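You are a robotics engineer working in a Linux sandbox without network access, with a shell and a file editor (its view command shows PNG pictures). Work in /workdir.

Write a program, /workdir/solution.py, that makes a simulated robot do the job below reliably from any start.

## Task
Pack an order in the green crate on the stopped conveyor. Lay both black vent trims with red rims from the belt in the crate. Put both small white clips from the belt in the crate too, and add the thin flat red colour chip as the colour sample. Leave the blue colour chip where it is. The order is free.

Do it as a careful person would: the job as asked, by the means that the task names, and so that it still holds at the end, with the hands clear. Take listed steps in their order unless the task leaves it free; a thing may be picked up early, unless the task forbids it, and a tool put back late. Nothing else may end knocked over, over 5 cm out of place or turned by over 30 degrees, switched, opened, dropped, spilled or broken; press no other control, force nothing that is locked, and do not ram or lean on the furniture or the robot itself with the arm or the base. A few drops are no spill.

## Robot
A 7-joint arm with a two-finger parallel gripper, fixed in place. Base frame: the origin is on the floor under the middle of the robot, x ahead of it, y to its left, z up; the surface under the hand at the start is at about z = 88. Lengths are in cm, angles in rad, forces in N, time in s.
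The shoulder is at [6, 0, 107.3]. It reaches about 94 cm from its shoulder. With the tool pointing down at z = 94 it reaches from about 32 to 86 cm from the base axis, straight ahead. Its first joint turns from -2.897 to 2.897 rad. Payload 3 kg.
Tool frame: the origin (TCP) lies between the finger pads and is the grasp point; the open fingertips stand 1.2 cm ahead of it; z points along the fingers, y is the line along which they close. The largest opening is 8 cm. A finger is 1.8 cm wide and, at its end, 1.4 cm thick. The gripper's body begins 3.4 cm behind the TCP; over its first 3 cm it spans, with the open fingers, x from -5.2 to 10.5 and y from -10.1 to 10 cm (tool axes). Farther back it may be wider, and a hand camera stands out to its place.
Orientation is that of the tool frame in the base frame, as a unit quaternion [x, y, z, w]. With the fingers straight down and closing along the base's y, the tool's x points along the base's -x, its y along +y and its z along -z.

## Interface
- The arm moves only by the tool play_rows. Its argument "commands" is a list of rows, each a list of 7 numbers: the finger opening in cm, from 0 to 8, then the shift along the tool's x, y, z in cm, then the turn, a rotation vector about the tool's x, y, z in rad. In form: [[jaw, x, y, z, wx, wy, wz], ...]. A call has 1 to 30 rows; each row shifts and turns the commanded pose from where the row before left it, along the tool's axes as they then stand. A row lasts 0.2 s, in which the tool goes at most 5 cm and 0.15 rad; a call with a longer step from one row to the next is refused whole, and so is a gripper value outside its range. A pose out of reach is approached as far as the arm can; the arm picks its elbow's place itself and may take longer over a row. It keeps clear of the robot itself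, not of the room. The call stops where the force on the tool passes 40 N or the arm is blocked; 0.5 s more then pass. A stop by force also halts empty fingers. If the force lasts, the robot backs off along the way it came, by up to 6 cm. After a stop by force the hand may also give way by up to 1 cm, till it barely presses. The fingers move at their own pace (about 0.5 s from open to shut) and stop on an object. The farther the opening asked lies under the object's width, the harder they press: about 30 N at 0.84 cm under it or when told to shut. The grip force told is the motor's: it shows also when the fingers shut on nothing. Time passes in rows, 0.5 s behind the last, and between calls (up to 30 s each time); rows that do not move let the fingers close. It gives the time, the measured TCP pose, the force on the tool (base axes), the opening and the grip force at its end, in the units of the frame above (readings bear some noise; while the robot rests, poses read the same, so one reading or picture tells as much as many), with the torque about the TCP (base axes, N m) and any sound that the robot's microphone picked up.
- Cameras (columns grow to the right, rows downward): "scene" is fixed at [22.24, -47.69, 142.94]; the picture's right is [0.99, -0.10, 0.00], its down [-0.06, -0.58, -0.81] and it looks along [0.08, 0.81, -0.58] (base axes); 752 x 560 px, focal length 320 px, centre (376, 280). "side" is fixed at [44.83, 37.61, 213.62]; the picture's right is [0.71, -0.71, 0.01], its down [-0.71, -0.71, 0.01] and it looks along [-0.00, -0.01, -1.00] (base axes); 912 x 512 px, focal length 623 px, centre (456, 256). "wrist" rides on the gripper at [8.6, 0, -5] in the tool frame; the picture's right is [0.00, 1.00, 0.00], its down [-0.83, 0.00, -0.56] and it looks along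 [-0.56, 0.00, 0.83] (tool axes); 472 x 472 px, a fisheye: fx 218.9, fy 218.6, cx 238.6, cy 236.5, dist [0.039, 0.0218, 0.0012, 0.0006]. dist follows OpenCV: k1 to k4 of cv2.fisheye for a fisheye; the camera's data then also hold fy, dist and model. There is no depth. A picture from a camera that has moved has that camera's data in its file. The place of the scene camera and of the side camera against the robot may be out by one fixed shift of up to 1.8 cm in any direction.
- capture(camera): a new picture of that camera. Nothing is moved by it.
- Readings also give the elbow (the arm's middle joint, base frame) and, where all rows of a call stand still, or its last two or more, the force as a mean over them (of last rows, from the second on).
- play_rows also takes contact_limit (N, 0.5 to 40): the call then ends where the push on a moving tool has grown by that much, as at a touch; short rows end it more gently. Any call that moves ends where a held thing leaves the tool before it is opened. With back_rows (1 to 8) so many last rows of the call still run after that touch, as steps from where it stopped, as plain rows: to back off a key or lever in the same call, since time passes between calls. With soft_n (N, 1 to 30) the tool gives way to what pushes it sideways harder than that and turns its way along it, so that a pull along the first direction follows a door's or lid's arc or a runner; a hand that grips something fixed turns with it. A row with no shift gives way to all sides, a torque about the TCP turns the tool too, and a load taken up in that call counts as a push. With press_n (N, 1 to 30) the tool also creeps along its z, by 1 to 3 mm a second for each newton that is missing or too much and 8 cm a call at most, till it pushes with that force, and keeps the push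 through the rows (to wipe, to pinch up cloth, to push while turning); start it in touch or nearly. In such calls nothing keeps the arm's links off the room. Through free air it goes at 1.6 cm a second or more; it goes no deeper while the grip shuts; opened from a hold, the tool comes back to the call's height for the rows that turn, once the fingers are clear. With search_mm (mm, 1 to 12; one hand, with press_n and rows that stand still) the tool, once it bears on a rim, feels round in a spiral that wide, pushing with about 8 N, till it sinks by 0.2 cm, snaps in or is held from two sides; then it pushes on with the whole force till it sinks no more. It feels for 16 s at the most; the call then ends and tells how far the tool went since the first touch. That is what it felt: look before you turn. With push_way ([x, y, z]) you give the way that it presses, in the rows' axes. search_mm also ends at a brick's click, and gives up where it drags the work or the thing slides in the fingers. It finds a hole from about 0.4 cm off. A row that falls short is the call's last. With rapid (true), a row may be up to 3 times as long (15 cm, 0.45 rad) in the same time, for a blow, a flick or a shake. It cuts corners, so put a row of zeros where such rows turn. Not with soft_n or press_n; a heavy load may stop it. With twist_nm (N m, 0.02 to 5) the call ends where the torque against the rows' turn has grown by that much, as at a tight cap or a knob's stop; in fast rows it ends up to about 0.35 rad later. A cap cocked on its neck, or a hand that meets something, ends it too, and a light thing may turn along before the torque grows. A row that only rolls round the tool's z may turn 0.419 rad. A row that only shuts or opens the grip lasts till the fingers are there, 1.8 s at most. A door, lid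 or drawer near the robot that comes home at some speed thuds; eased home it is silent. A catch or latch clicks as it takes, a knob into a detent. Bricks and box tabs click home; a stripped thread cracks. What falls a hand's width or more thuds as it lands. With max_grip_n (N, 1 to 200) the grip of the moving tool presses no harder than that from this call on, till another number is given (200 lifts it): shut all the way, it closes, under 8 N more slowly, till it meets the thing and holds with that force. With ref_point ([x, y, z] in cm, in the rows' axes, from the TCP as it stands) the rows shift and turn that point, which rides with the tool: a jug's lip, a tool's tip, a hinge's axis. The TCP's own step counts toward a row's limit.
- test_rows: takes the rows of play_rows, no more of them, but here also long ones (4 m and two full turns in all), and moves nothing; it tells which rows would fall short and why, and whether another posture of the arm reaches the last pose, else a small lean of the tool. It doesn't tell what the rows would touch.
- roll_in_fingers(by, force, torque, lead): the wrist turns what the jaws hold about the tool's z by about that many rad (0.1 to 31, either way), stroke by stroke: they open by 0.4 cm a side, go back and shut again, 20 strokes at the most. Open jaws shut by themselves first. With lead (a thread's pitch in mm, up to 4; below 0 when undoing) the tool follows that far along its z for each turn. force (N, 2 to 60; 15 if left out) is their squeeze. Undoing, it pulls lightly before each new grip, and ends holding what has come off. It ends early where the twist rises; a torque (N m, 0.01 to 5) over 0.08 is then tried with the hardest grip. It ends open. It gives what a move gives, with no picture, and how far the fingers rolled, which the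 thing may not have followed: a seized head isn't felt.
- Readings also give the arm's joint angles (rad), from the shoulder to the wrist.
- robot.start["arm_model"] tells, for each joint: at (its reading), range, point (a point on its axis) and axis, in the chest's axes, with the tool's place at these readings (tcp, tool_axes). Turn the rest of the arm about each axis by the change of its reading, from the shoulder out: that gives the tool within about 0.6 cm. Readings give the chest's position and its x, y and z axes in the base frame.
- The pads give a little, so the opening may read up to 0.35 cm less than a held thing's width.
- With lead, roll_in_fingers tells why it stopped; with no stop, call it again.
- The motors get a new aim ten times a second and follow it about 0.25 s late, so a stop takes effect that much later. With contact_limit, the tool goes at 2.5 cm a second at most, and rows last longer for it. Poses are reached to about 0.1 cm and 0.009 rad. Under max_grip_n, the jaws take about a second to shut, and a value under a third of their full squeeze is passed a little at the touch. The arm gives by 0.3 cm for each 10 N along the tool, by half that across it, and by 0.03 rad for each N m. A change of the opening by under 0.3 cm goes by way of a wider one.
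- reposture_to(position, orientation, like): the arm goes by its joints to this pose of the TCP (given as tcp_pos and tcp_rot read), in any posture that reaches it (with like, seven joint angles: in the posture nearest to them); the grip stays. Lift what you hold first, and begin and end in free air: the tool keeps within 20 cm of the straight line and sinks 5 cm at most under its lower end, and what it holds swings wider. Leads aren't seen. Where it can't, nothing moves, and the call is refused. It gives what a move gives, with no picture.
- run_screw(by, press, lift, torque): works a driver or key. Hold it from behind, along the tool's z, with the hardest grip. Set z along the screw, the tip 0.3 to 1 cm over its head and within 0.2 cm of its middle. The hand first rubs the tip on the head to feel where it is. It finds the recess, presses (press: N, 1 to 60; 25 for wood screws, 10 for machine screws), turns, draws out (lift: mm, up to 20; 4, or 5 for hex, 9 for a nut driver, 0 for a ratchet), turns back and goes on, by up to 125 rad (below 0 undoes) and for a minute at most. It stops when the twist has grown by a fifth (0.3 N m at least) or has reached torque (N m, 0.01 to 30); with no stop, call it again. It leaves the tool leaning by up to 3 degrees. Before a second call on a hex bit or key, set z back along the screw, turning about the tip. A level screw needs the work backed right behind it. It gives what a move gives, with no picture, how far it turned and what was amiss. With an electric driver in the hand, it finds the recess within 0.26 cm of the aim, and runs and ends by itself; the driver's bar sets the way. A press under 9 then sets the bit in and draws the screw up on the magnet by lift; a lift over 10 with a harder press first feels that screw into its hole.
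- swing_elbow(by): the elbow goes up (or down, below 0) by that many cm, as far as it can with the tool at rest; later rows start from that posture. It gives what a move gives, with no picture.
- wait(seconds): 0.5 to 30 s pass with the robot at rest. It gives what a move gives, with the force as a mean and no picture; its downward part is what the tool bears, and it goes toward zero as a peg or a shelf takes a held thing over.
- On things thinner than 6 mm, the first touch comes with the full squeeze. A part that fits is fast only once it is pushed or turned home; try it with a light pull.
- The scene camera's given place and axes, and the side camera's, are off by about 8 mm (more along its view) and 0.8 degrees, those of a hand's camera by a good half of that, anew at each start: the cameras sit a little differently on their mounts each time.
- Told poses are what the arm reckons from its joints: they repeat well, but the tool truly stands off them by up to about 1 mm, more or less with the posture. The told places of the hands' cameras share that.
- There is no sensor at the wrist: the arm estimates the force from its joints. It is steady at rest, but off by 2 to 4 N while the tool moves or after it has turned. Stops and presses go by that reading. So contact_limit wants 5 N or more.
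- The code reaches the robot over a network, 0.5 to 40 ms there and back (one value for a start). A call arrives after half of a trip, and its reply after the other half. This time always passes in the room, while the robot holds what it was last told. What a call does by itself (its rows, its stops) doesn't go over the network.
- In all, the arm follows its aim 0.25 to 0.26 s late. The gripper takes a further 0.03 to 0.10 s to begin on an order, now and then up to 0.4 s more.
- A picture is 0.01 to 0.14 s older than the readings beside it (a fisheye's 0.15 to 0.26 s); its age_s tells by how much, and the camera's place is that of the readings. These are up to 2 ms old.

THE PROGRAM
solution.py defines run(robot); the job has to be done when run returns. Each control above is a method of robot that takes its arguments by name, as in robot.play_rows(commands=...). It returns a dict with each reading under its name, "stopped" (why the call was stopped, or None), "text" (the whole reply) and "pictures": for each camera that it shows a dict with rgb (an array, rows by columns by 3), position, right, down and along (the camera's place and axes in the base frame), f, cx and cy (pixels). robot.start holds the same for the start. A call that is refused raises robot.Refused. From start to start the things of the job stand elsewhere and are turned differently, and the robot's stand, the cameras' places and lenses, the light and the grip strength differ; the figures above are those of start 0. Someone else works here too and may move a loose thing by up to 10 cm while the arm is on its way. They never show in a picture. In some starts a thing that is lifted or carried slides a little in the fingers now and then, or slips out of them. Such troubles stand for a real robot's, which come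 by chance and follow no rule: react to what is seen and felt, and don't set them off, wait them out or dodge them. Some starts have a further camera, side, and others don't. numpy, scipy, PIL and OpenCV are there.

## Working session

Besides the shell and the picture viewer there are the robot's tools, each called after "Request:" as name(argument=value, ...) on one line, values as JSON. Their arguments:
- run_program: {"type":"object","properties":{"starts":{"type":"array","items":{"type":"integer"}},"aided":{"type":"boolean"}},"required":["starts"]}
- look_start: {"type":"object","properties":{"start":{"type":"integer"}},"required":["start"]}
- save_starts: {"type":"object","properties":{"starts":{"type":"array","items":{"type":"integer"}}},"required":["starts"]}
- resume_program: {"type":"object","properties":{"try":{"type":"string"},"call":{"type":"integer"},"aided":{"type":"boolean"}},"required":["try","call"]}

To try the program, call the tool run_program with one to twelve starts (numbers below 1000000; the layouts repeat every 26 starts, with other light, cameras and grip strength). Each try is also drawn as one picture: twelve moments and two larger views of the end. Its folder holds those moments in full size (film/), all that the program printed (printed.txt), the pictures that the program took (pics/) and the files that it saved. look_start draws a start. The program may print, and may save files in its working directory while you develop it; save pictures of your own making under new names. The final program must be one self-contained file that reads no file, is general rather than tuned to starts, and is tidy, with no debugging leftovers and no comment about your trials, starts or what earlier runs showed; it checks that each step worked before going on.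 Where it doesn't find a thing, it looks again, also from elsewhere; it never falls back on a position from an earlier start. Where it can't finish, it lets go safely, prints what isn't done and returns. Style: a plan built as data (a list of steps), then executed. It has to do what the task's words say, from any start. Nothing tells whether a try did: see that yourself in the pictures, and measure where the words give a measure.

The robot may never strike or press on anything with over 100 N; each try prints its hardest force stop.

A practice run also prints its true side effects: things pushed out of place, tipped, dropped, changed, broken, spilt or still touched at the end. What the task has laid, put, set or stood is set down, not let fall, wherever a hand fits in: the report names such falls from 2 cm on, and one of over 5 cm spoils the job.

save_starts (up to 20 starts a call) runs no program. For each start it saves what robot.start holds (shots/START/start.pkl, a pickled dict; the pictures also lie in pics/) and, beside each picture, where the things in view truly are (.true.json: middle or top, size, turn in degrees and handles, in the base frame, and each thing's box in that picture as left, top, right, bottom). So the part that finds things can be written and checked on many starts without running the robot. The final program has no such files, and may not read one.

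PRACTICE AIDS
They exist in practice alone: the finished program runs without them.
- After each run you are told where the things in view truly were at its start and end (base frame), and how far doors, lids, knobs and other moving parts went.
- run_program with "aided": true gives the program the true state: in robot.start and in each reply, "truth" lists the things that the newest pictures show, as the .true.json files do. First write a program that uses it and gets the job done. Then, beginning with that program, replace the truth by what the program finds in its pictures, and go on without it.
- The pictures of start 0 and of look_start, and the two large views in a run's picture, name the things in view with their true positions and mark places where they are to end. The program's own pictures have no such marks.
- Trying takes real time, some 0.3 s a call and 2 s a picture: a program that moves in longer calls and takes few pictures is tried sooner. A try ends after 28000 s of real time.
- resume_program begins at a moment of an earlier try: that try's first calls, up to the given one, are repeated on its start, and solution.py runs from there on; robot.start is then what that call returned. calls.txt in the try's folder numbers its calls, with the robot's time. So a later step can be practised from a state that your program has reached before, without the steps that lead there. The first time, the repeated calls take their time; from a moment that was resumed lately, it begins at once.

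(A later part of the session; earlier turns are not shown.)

```bash
cd /workdir; cat > tab.py <<'E'
import json,glob,pickle,numpy as np,sys
def truth(s):
    T={}
    for f in glob.glob(f'shots/{s}/pics/*.true.json'):
        for t in json.load(open(f))['things']:
            c=t.get('centre',t.get('top'))
            T[(t['name'],tuple(c))]=t
    return sorted(T.values(),key=lambda t:t['name'])
if __name__=='__main__':
  for s in range(40):
    d=pickle.load(open(f'shots/{s}/start.pkl','rb'))
    print(s,'sh',d['chest position'],[c for c in d if c in('scene','side','wrist')], end=' ')
    for t in truth(s):
        if 'centre' in t:
            c=t['centre']; print(f"{t['name'].split()[-1]}({c[0]},{c[1]},{c[2]};{t['yaw']:.0f},r{np.hypot(c[0]-6,c[1]):.0f})",end=' ')
    print()
E
python3 tab.py
```

```text
0 sh [0.01, 0.01, 107.28] [] crate(67.0,22.8,94.0;-41,r65) chip(39.1,73.9,88.1;-30,r81) trim(19.3,79.9,89.0;-25,r81) trim(45.8,54.0,89.0;-55,r67) clip(18.2,50.6,89.1;109,r52) clip(-0.1,69.2,89.1;-31,r69) 
1 sh [0.0, -0.01, 107.3] [] crate(62.2,-36.3,94.0;-137,r67) chip(63.3,24.8,88.1;70,r62) trim(56.6,40.6,89.0;83,r65) trim(59.0,9.4,89.0;-90,r54) clip(55.3,28.3,89.1;5,r57) clip(48.0,54.6,89.1;-90,r69) 
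2 sh [-0.02, 0.01, 107.31] [] crate(50.5,-50.3,94.0;97,r67) chip(48.8,2.0,88.1;74,r43) trim(62.3,19.9,89.0;-79,r60) trim(57.9,-13.7,89.0;98,r54) clip(38.7,-7.5,89.1;-114,r34) clip(43.1,20.0,89.1;-129,r42) 
3 sh [0.0, 0.0, 107.3] [] crate(68.2,-14.3,94.0;180,r64) chip(80.6,43.8,88.1;-37,r87) trim(59.4,42.9,89.0;104,r68) trim(64.0,12.4,89.0;-90,r59) clip(60.2,25.3,89.1;-148,r60) clip(53.0,57.6,89.1;-90,r74) 
4 sh [0.0, 0.0, 107.28] [] crate(3.8,-88.8,94.0;74,r89) chip(51.5,-59.8,88.1;-150,r75) trim(61.5,-43.0,89.0;-48,r70) trim(32.3,-64.5,89.0;-120,r70) clip(38.2,-37.3,89.1;-133,r49) clip(62.8,-22.9,89.1;178,r61) 
5 sh [-0.0, -0.01, 107.33] [] crate(52.2,-17.5,94.0;-85,r49) chip(42.9,33.4,88.1;91,r50) trim(55.8,48.8,89.0;-93,r70) trim(46.4,18.5,89.0;94,r44) clip(49.8,34.0,89.1;92,r55) clip(43.0,63.2,89.1;-90,r73) 
6 sh [-0.01, 0.0, 107.29] [] crate(43.4,-58.2,94.0;-124,r69) chip(34.8,7.1,88.1;21,r30) trim(40.9,22.8,89.0;-93,r42) trim(34.0,-13.8,89.0;-109,r31) clip(41.2,2.7,89.1;78,r35) clip(41.3,35.1,89.1;28,r50) 
7 sh [0.01, -0.01, 107.31] [] crate(77.5,7.2,94.0;69,r72) chip(38.3,48.6,88.1;129,r58) trim(27.8,58.3,89.0;-48,r62) trim(48.2,35.2,89.0;-45,r55) clip(31.0,41.0,89.1;138,r48) clip(24.7,73.7,89.1;-30,r76) 
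8 sh [0.01, -0.02, 107.29] [] crate(88.4,4.4,94.0;51,r83) chip(50.0,54.9,88.1;-146,r70) trim(33.1,60.0,89.0;-48,r66) trim(59.4,27.5,89.0;-21,r60) clip(35.2,36.9,89.1;-55,r47) clip(13.6,70.4,89.1;-61,r71) 
9 sh [-0.01, 0.03, 107.33] [] crate(77.1,1.8,94.0;87,r71) chip(44.8,54.5,88.1;-132,r67) trim(22.5,53.1,89.0;137,r56) trim(49.5,34.3,89.0;133,r55) clip(31.9,40.0,89.1;161,r48) clip(7.2,62.9,89.1;103,r63) 
10 sh [-0.0, 0.02, 107.29] [] crate(77.5,2.3,94.0;127,r72) chip(55.2,46.1,88.1;-133,r67) trim(34.0,57.2,89.0;122,r64) trim(42.6,34.2,89.0;136,r50) clip(33.9,20.0,89.1;92,r34) clip(21.1,35.6,89.1;-3,r39) 
11 sh [0.01, -0.01, 107.31] [] crate(71.4,23.3,94.0;-123,r69) chip(34.9,57.3,88.1;114,r64) trim(28.1,77.8,89.0;127,r81) trim(54.0,49.7,89.0;143,r69) clip(28.1,50.8,89.1;-13,r55) clip(5.4,67.5,89.1;-59,r68) 
12 sh [-0.01, 0.0, 107.31] [] crate(76.6,6.7,94.0;131,r71) chip(41.5,61.2,88.1;91,r71) trim(21.6,64.4,89.0;-48,r66) trim(42.1,41.4,89.0;-45,r55) clip(34.2,49.0,89.1;144,r57) clip(-0.2,75.6,89.1;-72,r76) 
13 sh [-0.01, -0.02, 107.31] [] crate(68.6,18.5,94.0;-19,r65) chip(35.0,57.6,88.1;25,r64) trim(25.1,71.1,89.0;138,r74) trim(47.2,47.0,89.0;-45,r63) clip(37.2,34.1,89.1;120,r46) clip(17.3,55.7,89.1;84,r57) 
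14 sh [0.0, 0.02, 107.31] [] crate(72.1,14.1,94.0;-97,r68) chip(36.4,50.3,88.1;141,r59) trim(24.1,62.0,89.0;-48,r65) trim(50.9,44.5,89.0;128,r63) clip(23.1,38.8,89.1;139,r42) clip(12.8,68.7,89.1;-140,r69) 
15 sh [-0.01, -0.0, 107.31] [] crate(9.3,-82.5,94.0;-116,r83) chip(55.4,-32.9,88.1;98,r59) trim(69.1,-20.0,89.0;-133,r66) trim(36.9,-52.6,89.0;64,r61) clip(48.9,-29.6,89.1;109,r52) clip(48.8,-15.3,89.1;103,r45) 
16 sh [0.0, -0.0, 107.3] [] crate(53.8,-25.0,94.0;-90,r54) chip(60.8,28.5,88.1;-154,r62) trim(55.9,43.9,89.0;-93,r66) trim(54.0,13.1,89.0;-90,r50) clip(51.3,32.1,89.1;-19,r56) clip(43.0,58.3,89.1;-90,r69) 
17 sh [-0.02, 0.0, 107.3] [] crate(64.1,-49.7,94.0;-101,r76) chip(70.8,11.1,88.1;2,r66) trim(60.9,25.6,89.0;-93,r61) trim(59.5,-10.9,89.0;-117,r55) clip(58.5,6.7,89.1;-131,r53) clip(67.1,50.6,89.1;-124,r79) 
18 sh [0.01, 0.0, 107.31] [] crate(72.8,2.8,94.0;-16,r67) chip(23.5,47.2,88.1;80,r50) trim(25.4,67.0,89.0;-135,r70) trim(41.3,33.7,89.0;-48,r49) clip(18.7,39.2,89.1;-46,r41) clip(9.5,48.2,89.1;-108,r48) 
19 sh [0.0, -0.01, 107.3] [] crate(74.7,1.8,94.0;-3,r69) chip(38.1,38.8,88.1;154,r50) trim(29.5,56.4,89.0;-18,r61) trim(48.0,28.4,89.0;-45,r51) clip(33.8,33.2,89.1;89,r43) clip(6.6,50.8,89.1;-137,r51) 
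20 sh [-0.01, -0.01, 107.29] [] crate(53.5,-57.6,94.0;-93,r75) chip(64.1,1.9,88.1;92,r58) trim(59.4,22.8,89.0;-91,r58) trim(49.1,-14.9,89.0;-94,r46) clip(56.4,-0.4,89.1;153,r50) clip(50.0,34.6,89.1;-89,r56) 
21 sh [0.01, 0.0, 107.31] [] crate(62.5,20.0,94.0;123,r60) chip(45.4,60.0,88.1;54,r72) trim(21.2,61.7,89.0;-43,r64) trim(35.1,39.9,89.0;135,r49) clip(22.8,46.1,89.1;12,r49) clip(10.7,73.5,89.1;-126,r74) 
22 sh [-0.01, -0.0, 107.32] [] crate(81.5,6.7,94.0;156,r76) chip(38.0,53.0,88.1;-40,r62) trim(27.6,66.1,89.0;124,r70) trim(46.5,38.4,89.0;151,r56) clip(29.8,41.9,89.1;-105,r48) clip(9.4,71.9,89.1;-177,r72) 
23 sh [0.01, -0.01, 107.29] [] crate(71.0,7.9,94.0;137,r65) chip(42.6,64.0,88.1;-17,r74) trim(12.4,60.8,89.0;-47,r61) trim(47.6,39.4,89.0;179,r57) clip(35.1,52.5,89.1;73,r60) clip(23.6,49.5,89.1;120,r53) 
24 sh [-0.01, 0.01, 107.3] [] crate(60.3,-22.0,94.0;-25,r59) chip(70.1,32.9,88.1;-3,r72) trim(60.9,48.9,89.0;-93,r74) trim(61.7,16.6,89.0;80,r58) clip(56.4,32.1,89.1;-84,r60) clip(48.0,63.3,89.1;-90,r76) 
25 sh [-0.01, 0.01, 107.31] [] crate(62.9,-38.4,94.0;78,r69) chip(68.7,25.8,88.1;-135,r68) trim(60.9,41.3,89.0;-93,r69) trim(59.0,10.5,89.0;-90,r54) clip(57.9,23.6,89.1;-2,r57) clip(48.0,55.7,89.1;-90,r70) 
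26 sh [0.02, 0.02, 107.31] [] crate(67.0,22.8,94.0;-41,r65) chip(39.1,73.9,88.1;-30,r81) trim(19.2,79.9,89.0;-25,r81) trim(45.8,54.0,89.0;-55,r67) clip(18.2,50.6,89.1;109,r52) clip(-0.2,69.2,89.1;-31,r69) 
27 sh [-0.01, 0.01, 107.3] [] crate(62.2,-36.3,94.0;-137,r67) chip(63.3,24.8,88.1;70,r62) trim(56.6,40.6,89.0;83,r65) trim(59.0,9.4,89.0;-90,r54) clip(55.3,28.3,89.1;5,r57) clip(48.0,54.6,89.1;-90,r69) 
28 sh [-0.01, -0.01, 107.29] [] crate(50.5,-50.3,94.0;97,r67) chip(48.8,2.0,88.1;74,r43) trim(62.3,19.9,89.0;-79,r60) trim(57.9,-13.7,89.0;98,r54) clip(38.7,-7.5,89.1;-114,r34) clip(43.1,20.0,89.1;-129,r42) 
29 sh [0.01, 0.03, 107.3] [] crate(68.2,-14.3,94.0;180,r64) chip(80.6,43.8,88.1;-37,r87) trim(59.4,42.9,89.0;104,r68) trim(64.0,12.4,89.0;-90,r59) clip(60.2,25.3,89.1;-148,r60) clip(53.0,57.6,89.1;-90,r74) 
30 sh [-0.01, 0.01, 107.29] [] crate(3.8,-88.8,94.0;74,r89) chip(51.5,-59.8,88.1;-150,r75) trim(61.5,-43.0,89.0;-48,r70) trim(32.3,-64.5,89.0;-120,r70) clip(38.2,-37.3,89.1;-133,r49) clip(62.8,-22.9,89.1;178,r61) 
31 sh [-0.01, 0.01, 107.31] [] crate(52.2,-17.5,94.0;-85,r49) chip(42.9,33.4,88.1;91,r50) trim(55.9,48.8,89.0;-93,r70) trim(46.4,18.5,89.0;94,r44) clip(49.8,34.0,89.1;92,r55) clip(43.0,63.2,89.1;-90,r73) 
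32 sh [-0.01, -0.01, 107.3] [] crate(43.4,-58.2,94.0;-124,r69) chip(34.8,7.1,88.1;21,r30) trim(40.8,22.8,89.0;-93,r42) trim(34.0,-13.7,89.0;-109,r31) clip(41.2,2.7,89.1;78,r35) clip(41.3,35.1,89.1;28,r50) 
33 sh [0.0, -0.01, 107.29] [] crate(77.5,7.2,94.0;69,r72) chip(38.3,48.6,88.1;129,r58) trim(27.8,58.3,89.0;-48,r62) trim(48.2,35.2,89.0;-45,r55) clip(31.0,41.0,89.1;138,r48) clip(24.7,73.7,89.1;-30,r76) 
34 sh [0.01, 0.02, 107.3] [] crate(88.4,4.4,94.0;51,r83) chip(50.0,54.9,88.1;-146,r70) trim(33.1,60.0,89.0;-48,r66) trim(59.4,27.5,89.0;-21,r60) clip(35.2,36.9,89.1;-55,r47) clip(13.6,70.4,89.1;-61,r71) 
35 sh [-0.0, 0.01, 107.3] [] crate(77.1,1.8,94.0;87,r71) chip(44.7,54.5,88.1;-132,r67) trim(22.5,53.1,89.0;137,r56) trim(49.5,34.4,89.0;133,r55) clip(31.9,40.0,89.1;161,r48) clip(7.2,62.9,89.1;103,r63) 
36 sh [0.01, 0.01, 107.29] [] crate(77.5,2.3,94.0;127,r72) chip(55.2,46.1,88.1;-133,r67) trim(34.0,57.2,89.0;122,r64) trim(42.6,34.2,89.0;136,r50) clip(33.9,20.0,89.1;92,r34) clip(21.1,35.6,89.1;-3,r39) 
37 sh [0.01, -0.0, 107.29] [] crate(71.4,23.3,94.0;-123,r69) chip(34.9,57.3,88.1;114,r64) trim(28.1,77.8,89.0;127,r81) trim(54.0,49.7,89.0;143,r69) clip(28.1,50.8,89.1;-13,r55) clip(5.4,67.5,89.1;-59,r68) 
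38 sh [-0.0, 0.02, 107.31] [] crate(76.6,6.7,94.0;131,r71) chip(41.5,61.2,88.1;91,r71) trim(21.6,64.5,89.0;-48,r66) trim(42.1,41.4,89.0;-45,r55) clip(34.1,49.0,89.1;144,r56) clip(-0.2,75.6,89.1;-72,r76) 
39 sh [0.01, 0.01, 107.3] [] crate(68.6,18.6,94.0;-19,r65) chip(35.0,57.6,88.1;26,r64) trim(25.1,71.1,89.0;138,r74) trim(47.2,47.0,89.0;-45,r63) clip(37.2,34.1,89.1;120,r46) clip(17.2,55.7,89.1;84,r57) 
```

```bash
cd /workdir; python3 -c "
import pickle, numpy as np, cv2
for s in range(40):
    d=pickle.load(open(f'shots/{s}/start.pkl','rb'))
    print(s,d['tcp_pos'],[(c,np.round(p['position']).tolist(),p['f'],p['rgb'].shape[:2]) for c,p in d['pictures'].items() if c!='wrist'], d['pictures']['wrist']['f'],d['pictures']['wrist']['cx'],d['pictures']['wrist']['dist'])
ims=[]
for s in range(20,32):
    d=pickle.load(open(f'shots/{s}/start.pkl','rb'))
    p=d['pictures'].get('side')
    sz=(608,341)
    im=cv2.resize(p['rgb'],sz,interpolation=cv2.INTER_AREA) if p else np.zeros((sz[1],sz[0],3),np.uint8)
    cv2.putText(im,str(s),(5,20),0,0.7,(255,255,0),2)
    ims.append(im)
cv2.imwrite(f'/tmp/m_side.png',np.vstack([np.hstack(ims[i*3:i*3+3]) for i in range(4)])[...,::-1])
"
```

```text
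0 [35.24, 29.66, 126.1] [('scene', [22.0, -48.0, 143.0], 320.2, (560, 752)), ('side', [45.0, 38.0, 214.0], 623.2, (512, 912))] 218.9 238.6 [0.039  0.0218 0.0012 0.0006]
1 [39.15, 20.73, 122.43] [('scene', [6.0, -64.0, 159.0], 318.0, (560, 752)), ('side', [120.0, 34.0, 192.0], 637.1, (512, 912))] 218.9 238.6 [0.039  0.0218 0.0012 0.0006]
2 [39.67, -17.06, 129.01] [('scene', [7.0, 63.0, 144.0], 319.4, (560, 752)), ('side', [84.0, -27.0, 203.0], 688.3, (512, 912))] 218.9 238.6 [0.039  0.0218 0.0012 0.0006]
3 [49.24, 5.68, 121.51] [('scene', [7.0, 64.0, 143.0], 322.0, (560, 752)), ('side', [77.0, 22.0, 205.0], 481.8, (512, 912))] 218.9 238.6 [0.039  0.0218 0.0012 0.0006]
4 [37.33, -22.71, 131.32] [('scene', [23.0, 63.0, 159.0], 327.6, (560, 752)), ('side', [31.0, -74.0, 217.0], 651.3, (512, 912))] 218.9 238.6 [0.039  0.0218 0.0012 0.0006]
5 [32.04, 37.25, 123.8] [('scene', [40.0, 49.0, 142.0], 252.0, (560, 752)), ('side', [77.0, 1.0, 206.0], 659.9, (512, 912))] 218.9 238.6 [0.039  0.0218 0.0012 0.0006]
6 [21.34, -36.51, 127.75] [('scene', [40.0, -64.0, 158.0], 252.0, (560, 752)), ('side', [68.0, -10.0, 215.0], 621.2, (512, 912))] 218.9 238.6 [0.039  0.0218 0.0012 0.0006]
7 [38.08, 7.32, 127.3] [('scene', [7.0, -63.0, 159.0], 314.9, (560, 752)), ('side', [47.0, -4.0, 210.0], 703.4, (512, 912))] 218.9 238.6 [0.039  0.0218 0.0012 0.0006]
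8 [37.06, 38.93, 130.42] [('scene', [23.0, -62.0, 144.0], 326.8, (560, 752)), ('side', [-34.0, 52.0, 173.0], 496.3, (512, 912))] 218.9 238.6 [0.039  0.0218 0.0012 0.0006]
9 [42.37, 22.07, 121.86] [('scene', [23.0, -63.0, 143.0], 389.2, (560, 752)), ('side', [84.0, 49.0, 211.0], 703.4, (512, 912))] 218.9 238.6 [0.039  0.0218 0.0012 0.0006]
10 [27.12, 33.52, 123.7] [('scene', [41.0, 64.0, 158.0], 306.0, (560, 752)), ('side', [62.0, 40.0, 209.0], 576.4, (512, 912))] 218.9 238.6 [0.039  0.0218 0.0012 0.0006]
11 [24.87, 39.17, 129.86] [('scene', [22.0, -48.0, 159.0], 374.7, (560, 752)), ('side', [66.0, 69.0, 205.0], 586.1, (512, 912))] 218.9 238.6 [0.039  0.0218 0.0012 0.0006]
12 [51.72, 3.76, 127.32] [('scene', [23.0, -62.0, 160.0], 332.9, (560, 752)), ('side', [36.0, 2.0, 215.0], 703.4, (512, 912))] 218.9 238.6 [0.039  0.0218 0.0012 0.0006]
13 [36.14, 20.29, 123.03] [('scene', [22.0, 64.0, 158.0], 333.5, (560, 752)), ('side', [35.0, 27.0, 212.0], 703.4, (512, 912))] 218.9 238.6 [0.039  0.0218 0.0012 0.0006]
14 [29.48, 23.96, 131.75] [('scene', [6.0, -48.0, 159.0], 390.8, (560, 752)), ('side', [36.0, 25.0, 216.0], 703.4, (512, 912))] 218.9 238.6 [0.039  0.0218 0.0012 0.0006]
15 [51.41, -9.11, 126.67] [('scene', [41.0, 48.0, 143.0], 289.2, (560, 752)), ('side', [16.0, -61.0, 218.0], 561.8, (512, 912))] 218.9 238.6 [0.039  0.0218 0.0012 0.0006]
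16 [44.05, -25.37, 127.83] [('scene', [7.0, 49.0, 143.0], 283.6, (560, 752)), ('side', [122.0, -3.0, 179.0], 703.4, (512, 912))] 218.9 238.6 [0.039  0.0218 0.0012 0.0006]
17 [33.77, -34.17, 125.75] [('scene', [7.0, 64.0, 143.0], 300.7, (560, 752)), ('side', [120.0, 39.0, 188.0], 513.4, (512, 912))] 218.9 238.6 [0.039  0.0218 0.0012 0.0006]
18 [37.04, 25.39, 125.92] [('scene', [40.0, 49.0, 158.0], 342.7, (560, 752)), ('side', [79.0, 46.0, 211.0], 703.4, (512, 912))] 218.9 238.6 [0.039  0.0218 0.0012 0.0006]
19 [46.88, 2.03, 128.39] [('scene', [23.0, 64.0, 158.0], 263.9, (560, 752)), ('side', [77.0, 47.0, 208.0], 700.3, (512, 912))] 218.9 238.6 [0.039  0.0218 0.0012 0.0006]
20 [28.74, -25.49, 122.02] [('scene', [7.0, 49.0, 143.0], 342.0, (560, 752)), ('side', [41.0, -17.0, 215.0], 703.4, (512, 912))] 218.9 238.6 [0.039  0.0218 0.0012 0.0006]
21 [47.75, 8.48, 122.52] [('scene', [5.0, 49.0, 158.0], 252.0, (560, 752)), ('side', [48.0, 56.0, 207.0], 703.4, (512, 912))] 218.9 238.6 [0.039  0.0218 0.0012 0.0006]
22 [39.37, 9.38, 122.77] [('scene', [7.0, 64.0, 158.0], 312.3, (560, 752)), ('side', [59.0, 52.0, 218.0], 531.7, (512, 912))] 218.9 238.6 [0.039  0.0218 0.0012 0.0006]
23 [11.76, 46.12, 125.87] [('scene', [40.0, -48.0, 159.0], 350.4, (560, 752)), ('side', [54.0, 37.0, 213.0], 683.2, (512, 912))] 218.9 238.6 [0.039  0.0218 0.0012 0.0006]
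24 [49.75, -2.67, 129.03] [('scene', [23.0, -49.0, 158.0], 353.1, (560, 752)), ('side', [85.0, 1.0, 210.0], 660.4, (512, 912))] 218.9 238.6 [0.039  0.0218 0.0012 0.0006]
25 [28.58, 32.03, 123.04] [('scene', [41.0, 63.0, 143.0], 252.0, (560, 752)), ('side', [125.0, 54.0, 172.0], 608.0, (512, 912))] 218.9 238.6 [0.039  0.0218 0.0012 0.0006]
26 [11.87, 35.68, 123.52] [('scene', [39.0, -62.0, 144.0], 336.1, (560, 752)), ('side', [42.0, -2.0, 205.0], 623.8, (512, 912))] 218.9 238.6 [0.039  0.0218 0.0012 0.0006]
27 [30.27, 27.81, 124.23] [('scene', [41.0, -49.0, 158.0], 259.3, (560, 752)), ('side', [39.0, -12.0, 216.0], 694.2, (512, 912))] 218.9 238.6 [0.039  0.0218 0.0012 0.0006]
28 [47.18, -11.1, 129.67] [('scene', [7.0, 63.0, 144.0], 319.2, (560, 752)), ('side', [71.0, -27.0, 207.0], 703.4, (512, 912))] 218.9 238.6 [0.039  0.0218 0.0012 0.0006]
29 [38.09, -13.52, 124.36] [('scene', [23.0, 48.0, 143.0], 294.2, (560, 752)), ('side', [46.0, -0.0, 204.0], 589.6, (512, 912))] 218.9 238.6 [0.039  0.0218 0.0012 0.0006]
30 [24.49, -33.62, 127.96] [('scene', [22.0, 63.0, 159.0], 384.2, (560, 752)), ('side', [57.0, -78.0, 211.0], 636.9, (512, 912))] 218.9 238.6 [0.039  0.0218 0.0012 0.0006]
31 [45.86, -0.37, 124.43] [('scene', [23.0, 64.0, 143.0], 271.5, (560, 752)), ('side', [64.0, 11.0, 210.0], 703.4, (512, 912))] 218.9 238.6 [0.039  0.0218 0.0012 0.0006]
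32 [43.27, -8.45, 126.53] [('scene', [6.0, 63.0, 143.0], 386.3, (560, 752)), ('side', [8.0, -10.0, 215.0], 656.3, (512, 912))] 218.9 238.6 [0.039  0.0218 0.0012 0.0006]
33 [52.44, -2.77, 123.51] [('scene', [6.0, -62.0, 160.0], 366.6, (560, 752)), ('side', [57.0, 32.0, 215.0], 623.8, (512, 912))] 218.9 238.6 [0.039  0.0218 0.0012 0.0006]
34 [23.06, 44.45, 123.06] [('scene', [22.0, -62.0, 159.0], 360.2, (560, 752)), ('side', [60.0, -46.0, 191.0], 664.0, (512, 912))] 218.9 238.6 [0.039  0.0218 0.0012 0.0006]
35 [11.68, 37.05, 123.9] [('scene', [23.0, -63.0, 159.0], 334.1, (560, 752)), ('side', [62.0, 37.0, 218.0], 703.4, (512, 912))] 218.9 238.6 [0.039  0.0218 0.0012 0.0006]
36 [32.74, 44.84, 124.57] [('scene', [6.0, -48.0, 159.0], 310.3, (560, 752)), ('side', [77.0, 43.0, 205.0], 651.3, (512, 912))] 218.9 238.6 [0.039  0.0218 0.0012 0.0006]
37 [12.35, 42.21, 125.15] [('scene', [22.0, -62.0, 144.0], 367.2, (560, 752)), ('side', [42.0, 7.0, 206.0], 656.2, (512, 912))] 218.9 238.6 [0.039  0.0218 0.0012 0.0006]
38 [9.92, 42.85, 125.37] [('scene', [39.0, 64.0, 158.0], 327.7, (560, 752)), ('side', [55.0, 55.0, 218.0], 622.0, (512, 912))] 218.9 238.6 [0.039  0.0218 0.0012 0.0006]
39 [22.19, 30.87, 123.95] [('scene', [40.0, 49.0, 158.0], 299.9, (560, 752)), ('side', [58.0, 56.0, 209.0], 554.5, (512, 912))] 218.9 238.6 [0.039  0.0218 0.0012 0.0006]
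```

View /tmp/m_side.png

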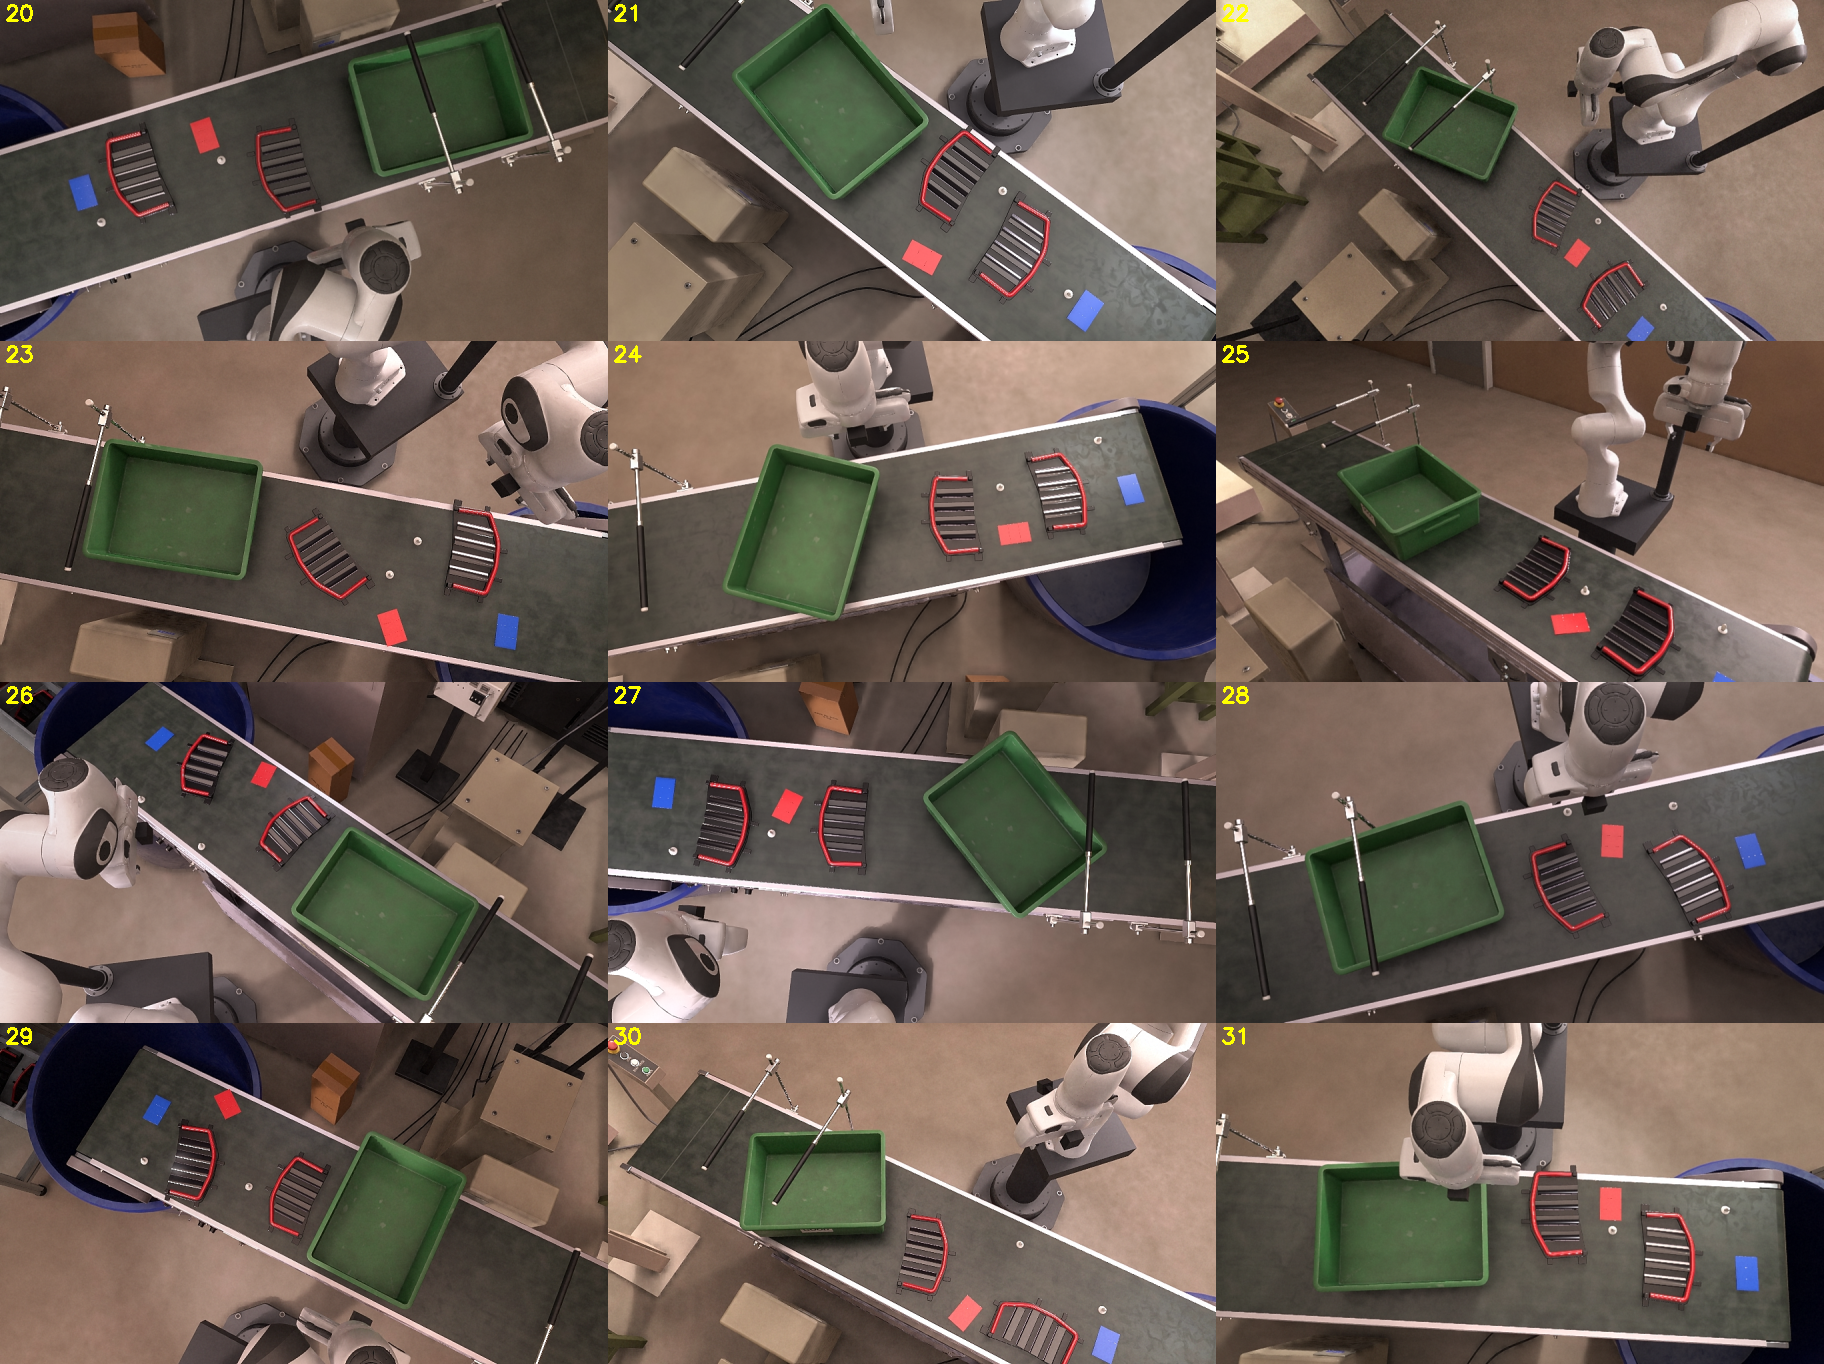

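```bash
cd /workdir; python3 -c "
import pickle, numpy as np, cv2
def L(s,c): return pickle.load(open(f'shots/{s}/start.pkl','rb'))['pictures'][c]['rgb']
a=L(20,'side'); cv2.imwrite('/tmp/a.png',cv2.resize(a,None,fx=2,fy=2,interpolation=cv2.INTER_CUBIC)[...,::-1])
a=L(9,'scene'); cv2.imwrite('/tmp/b.png',cv2.resize(a,None,fx=2,fy=2,interpolation=cv2.INTER_CUBIC)[...,::-1])
a=L(12,'wrist'); cv2.imwrite('/tmp/c.png',cv2.resize(a,None,fx=2.5,fy=2.5,interpolation=cv2.INTER_CUBIC)[...,::-1])
"
```

```text
(no output)
```

View /tmp/a.png

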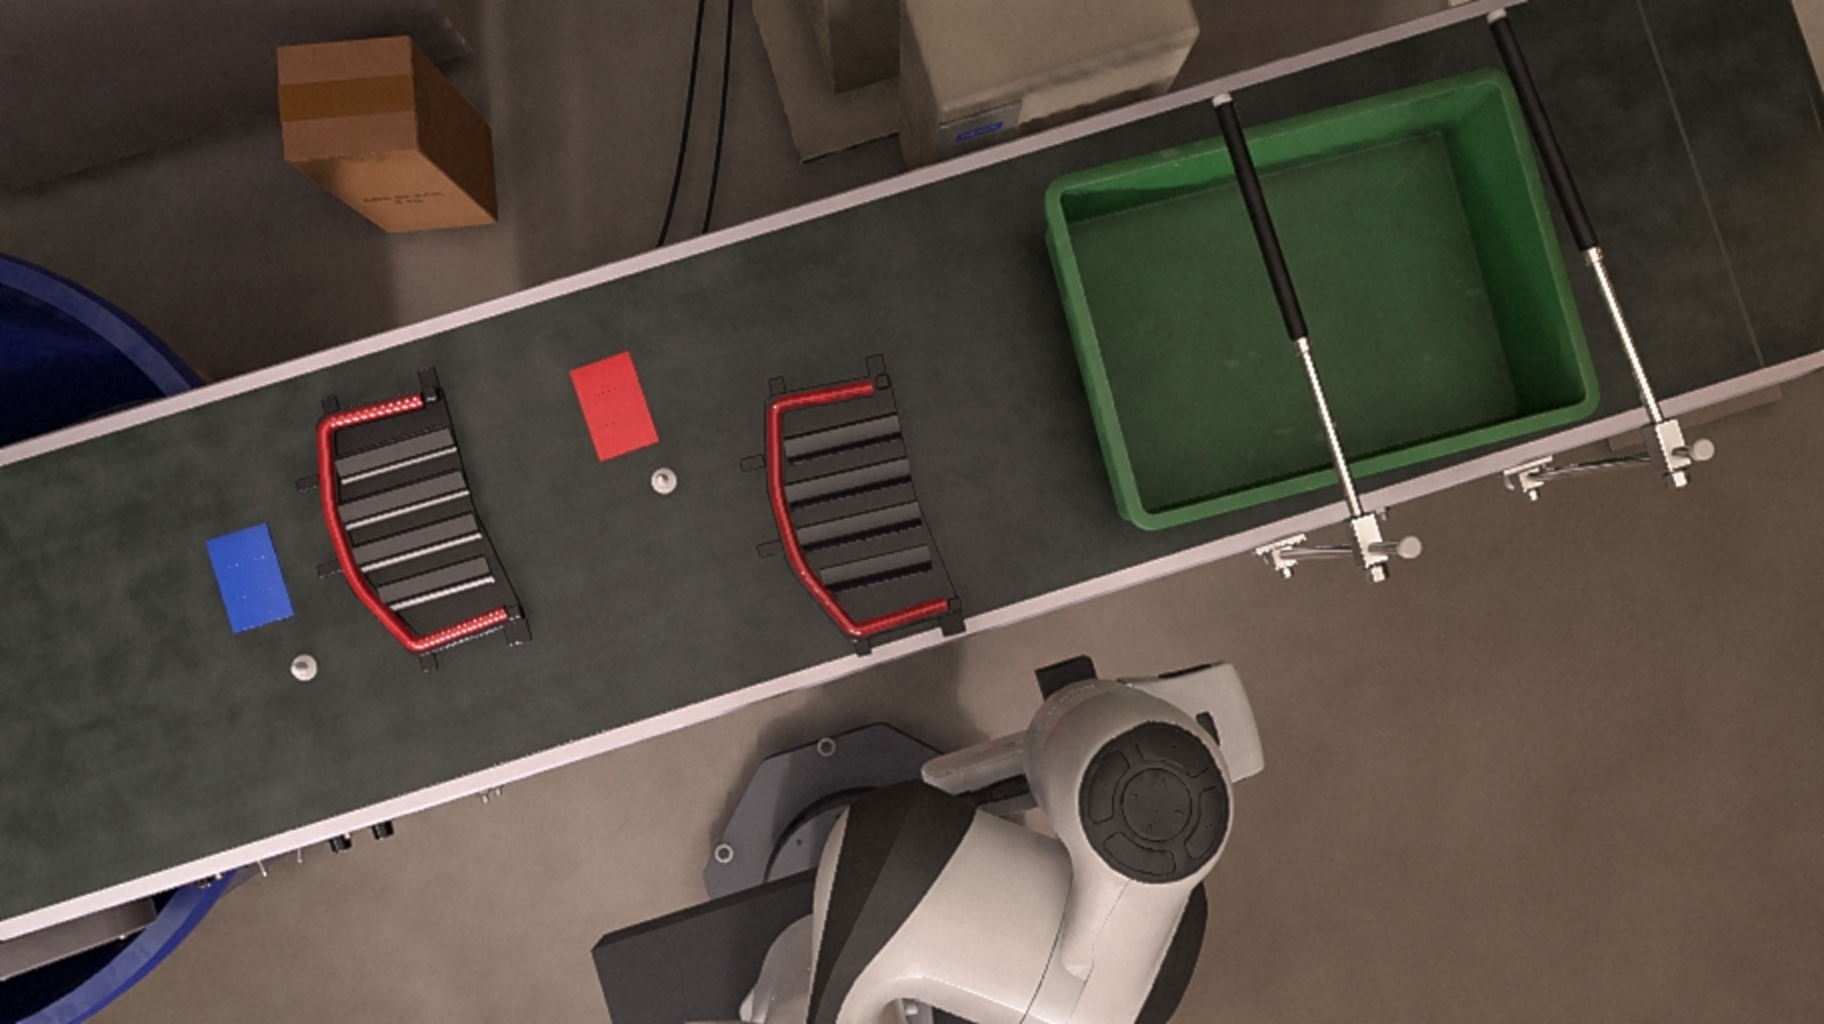

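View /tmp/b.png

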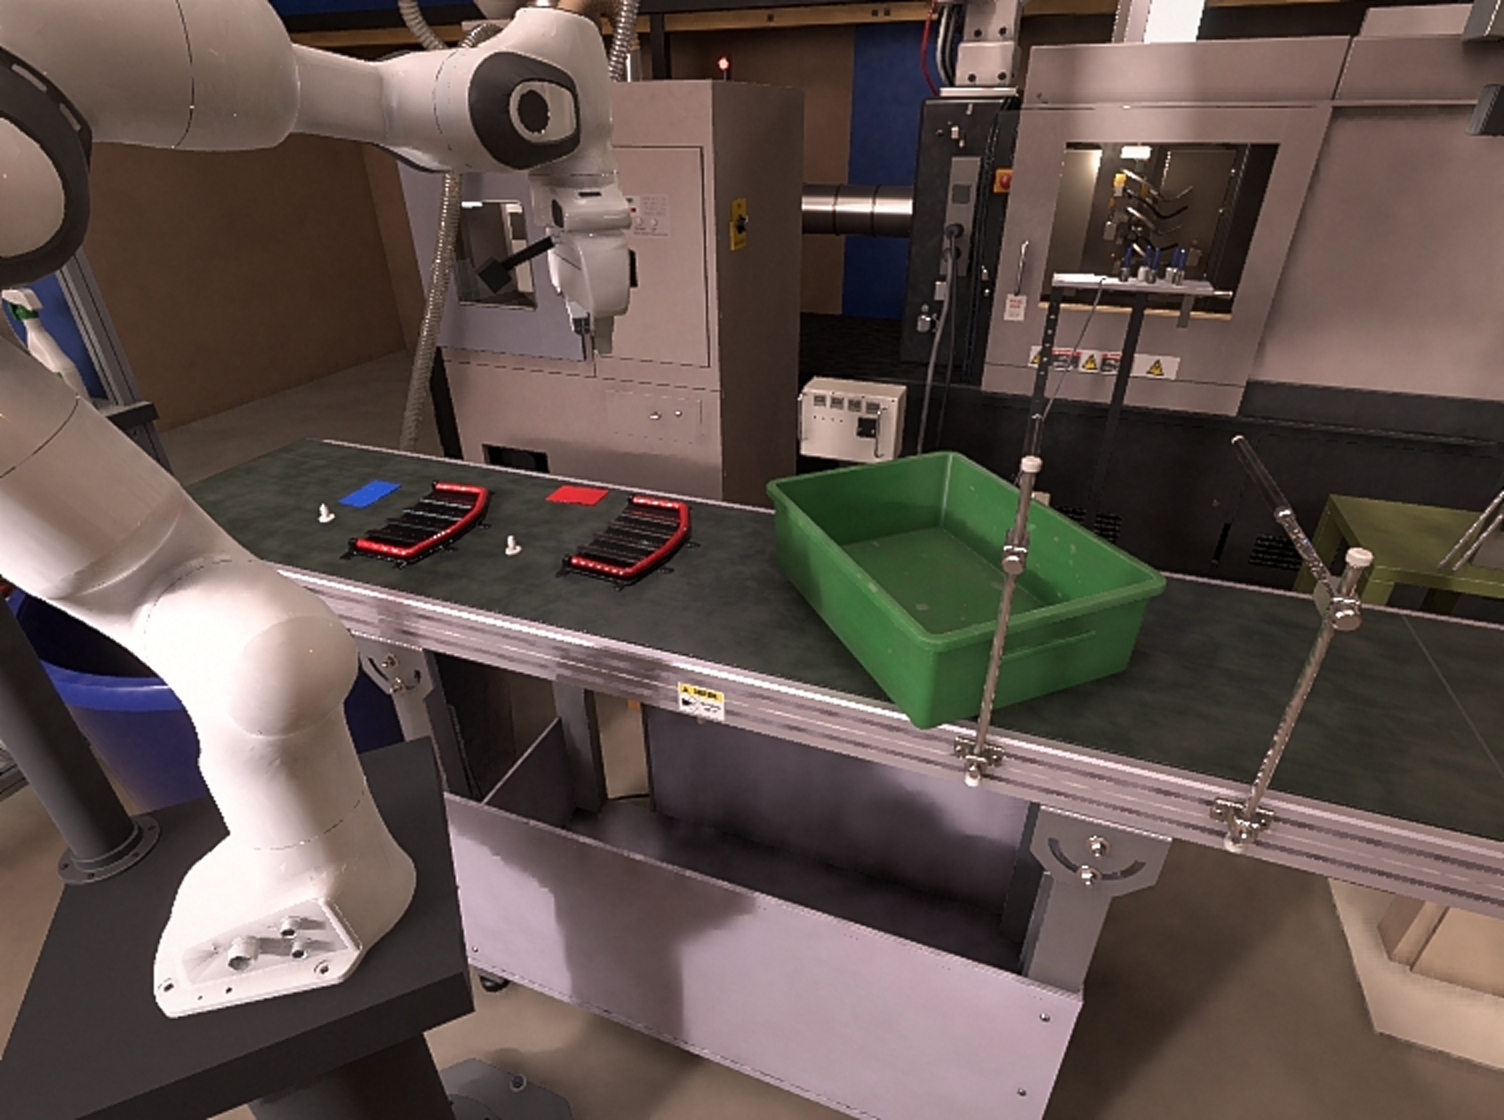

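View /tmp/c.png

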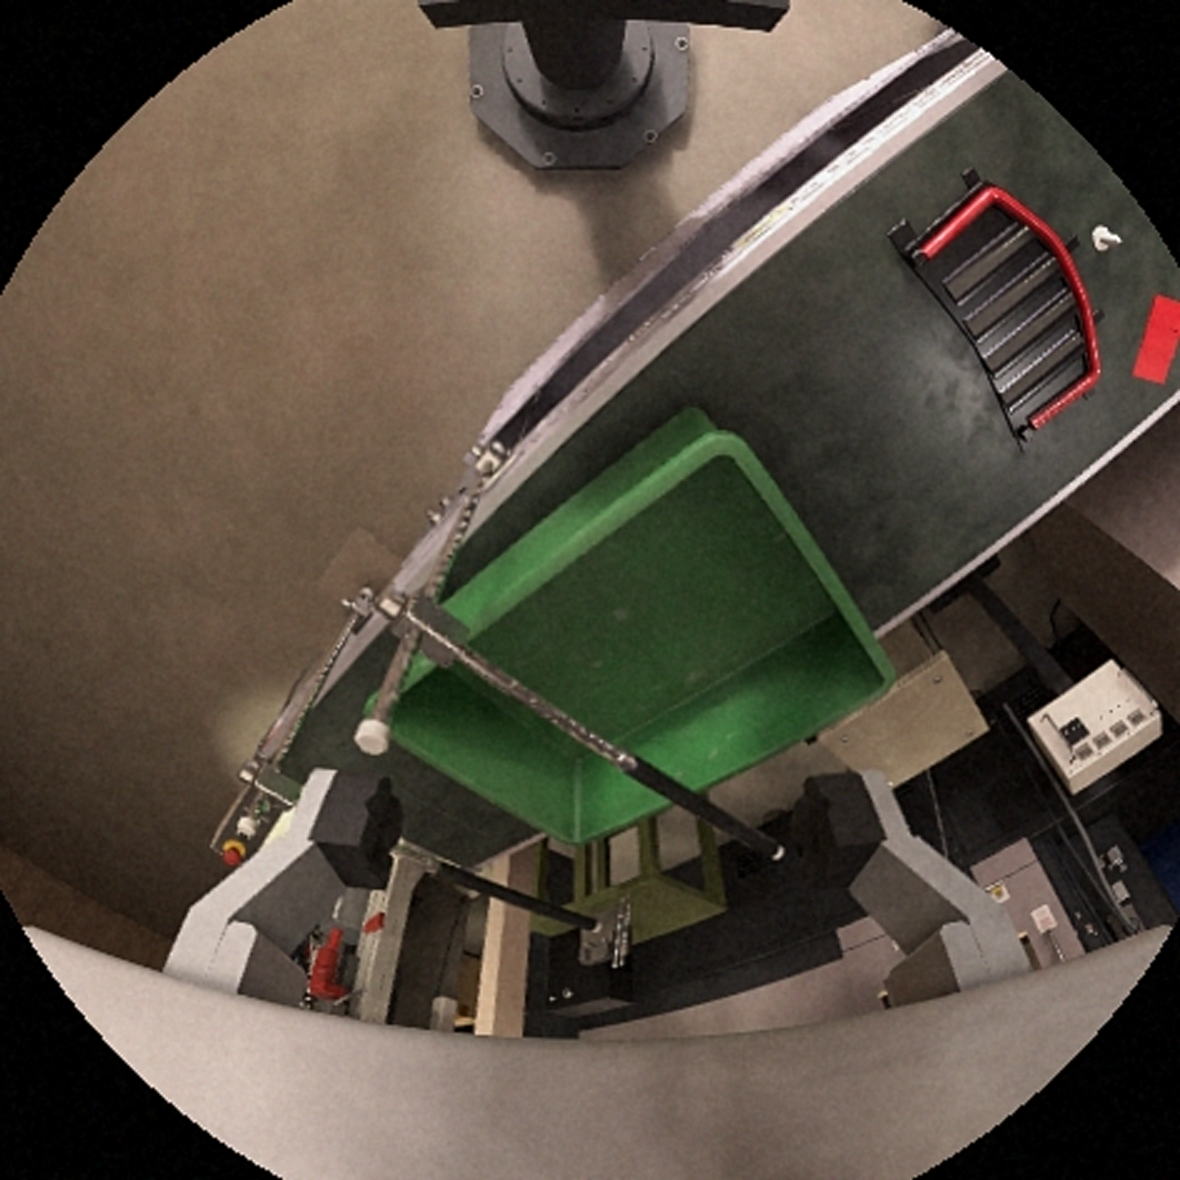

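```bash
mkdir -p /workdir/dev; cd /workdir; mv tab.py dev/; cat > dev/cam.py <<'E'
import numpy as np, cv2, pickle, json
class Cam:
    def __init__(s,p):
        s.rgb=p.get('rgb'); s.pos=np.array(p['position'],float)
        R=np.array([p['right'],p['down'],p['along']],float).T
        u,_,vt=np.linalg.svd(R); s.R=u@vt
        s.f=p['f']; s.fy=p.get('fy',p['f']); s.cx=p['cx']; s.cy=p['cy']
        s.dist=np.array(p['dist']) if p.get('model')=='fisheye' else None
    def project(s,P):
        q=(np.asarray(P,float)-s.pos)@s.R
        if s.dist is None:
            z=np.where(q[...,2]>1e-3,q[...,2],1e-3)
            return np.stack([s.f*q[...,0]/z+s.cx,s.fy*q[...,1]/z+s.cy],-1)
        r=np.hypot(q[...,0],q[...,1])+1e-12; t=np.arctan2(r,q[...,2]); k=s.dist
        td=t*(1+k[0]*t**2+k[1]*t**4+k[2]*t**6+k[3]*t**8)
        return np.stack([s.f*td*q[...,0]/r+s.cx,s.fy*td*q[...,1]/r+s.cy],-1)
    def ray(s,uv):
        uv=np.asarray(uv,float); x=(uv[...,0]-s.cx)/s.f; y=(uv[...,1]-s.cy)/s.fy
        if s.dist is None: d=np.stack([x,y,np.ones_like(x)],-1)
        else:
            td=np.hypot(x,y)+1e-12; t=td.copy(); k=s.dist
            for _ in range(12):
                t=t-(t*(1+k[0]*t**2+k[1]*t**4+k[2]*t**6+k[3]*t**8)-td)/(1+3*k[0]*t**2+5*k[1]*t**4+7*k[2]*t**6+9*k[3]*t**8)
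            d=np.stack([np.sin(t)*x/td,np.sin(t)*y/td,np.cos(t)],-1)
        d=d/np.linalg.norm(d,axis=-1,keepdims=True)
        return d@s.R.T
    def onz(s,uv,z):
        d=s.ray(uv); return s.pos+d*((z-s.pos[2])/d[...,2])[...,None]
    def ortho(s,c,yaw,w,h,z,res):
        """u along yaw (right), v up; returns image"""
        u=(np.arange(int(w/res))-int(w/res)/2+.5)*res; v=-(np.arange(int(h/res))-int(h/res)/2+.5)*res
        U,V=np.meshgrid(u,v); ca,sa=np.cos(yaw),np.sin(yaw)
        P=np.stack([c[0]+ca*U-sa*V,c[1]+sa*U+ca*V,np.full_like(U,z)],-1)
        m=s.project(P).astype(np.float32)
        return cv2.remap(s.rgb,m[...,0],m[...,1],cv2.INTER_CUBIC)
def load(s): return pickle.load(open(f'/workdir/shots/{s}/start.pkl','rb'))
def cams(s): return {k:Cam(v) for k,v in load(s)['pictures'].items()}
def fcam(path):
    p=json.load(open(path[:-4]+'.json')); p['rgb']=cv2.imread(path)[...,::-1].copy(); return Cam(p)
def tri(rays):
    A=np.zeros((3,3)); b=np.zeros(3)
    for o,d in rays:
        M=np.eye(3)-np.outer(d,d); A+=M; b+=M@o
    p=np.linalg.solve(A,b)
    return p,[round(float(np.linalg.norm(np.cross(p-o,d))),2) for o,d in rays]
def save(path,im): cv2.imwrite(path,np.ascontiguousarray(im[...,::-1]))
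E
cd dev; python3 -c "
from cam import *
c=cams(12); w=c['wrist']; 
save('/tmp/a.png',np.vstack([cv2.resize(c['side'].rgb[150:512,500:912],None,fx=2,fy=2,interpolation=cv2.INTER_CUBIC),cv2.resize(c['scene'].rgb[250:560,340:752],None,fx=2,fy=2,interpolation=cv2.INTER_CUBIC)]))
"
```

```text
(no output)
```

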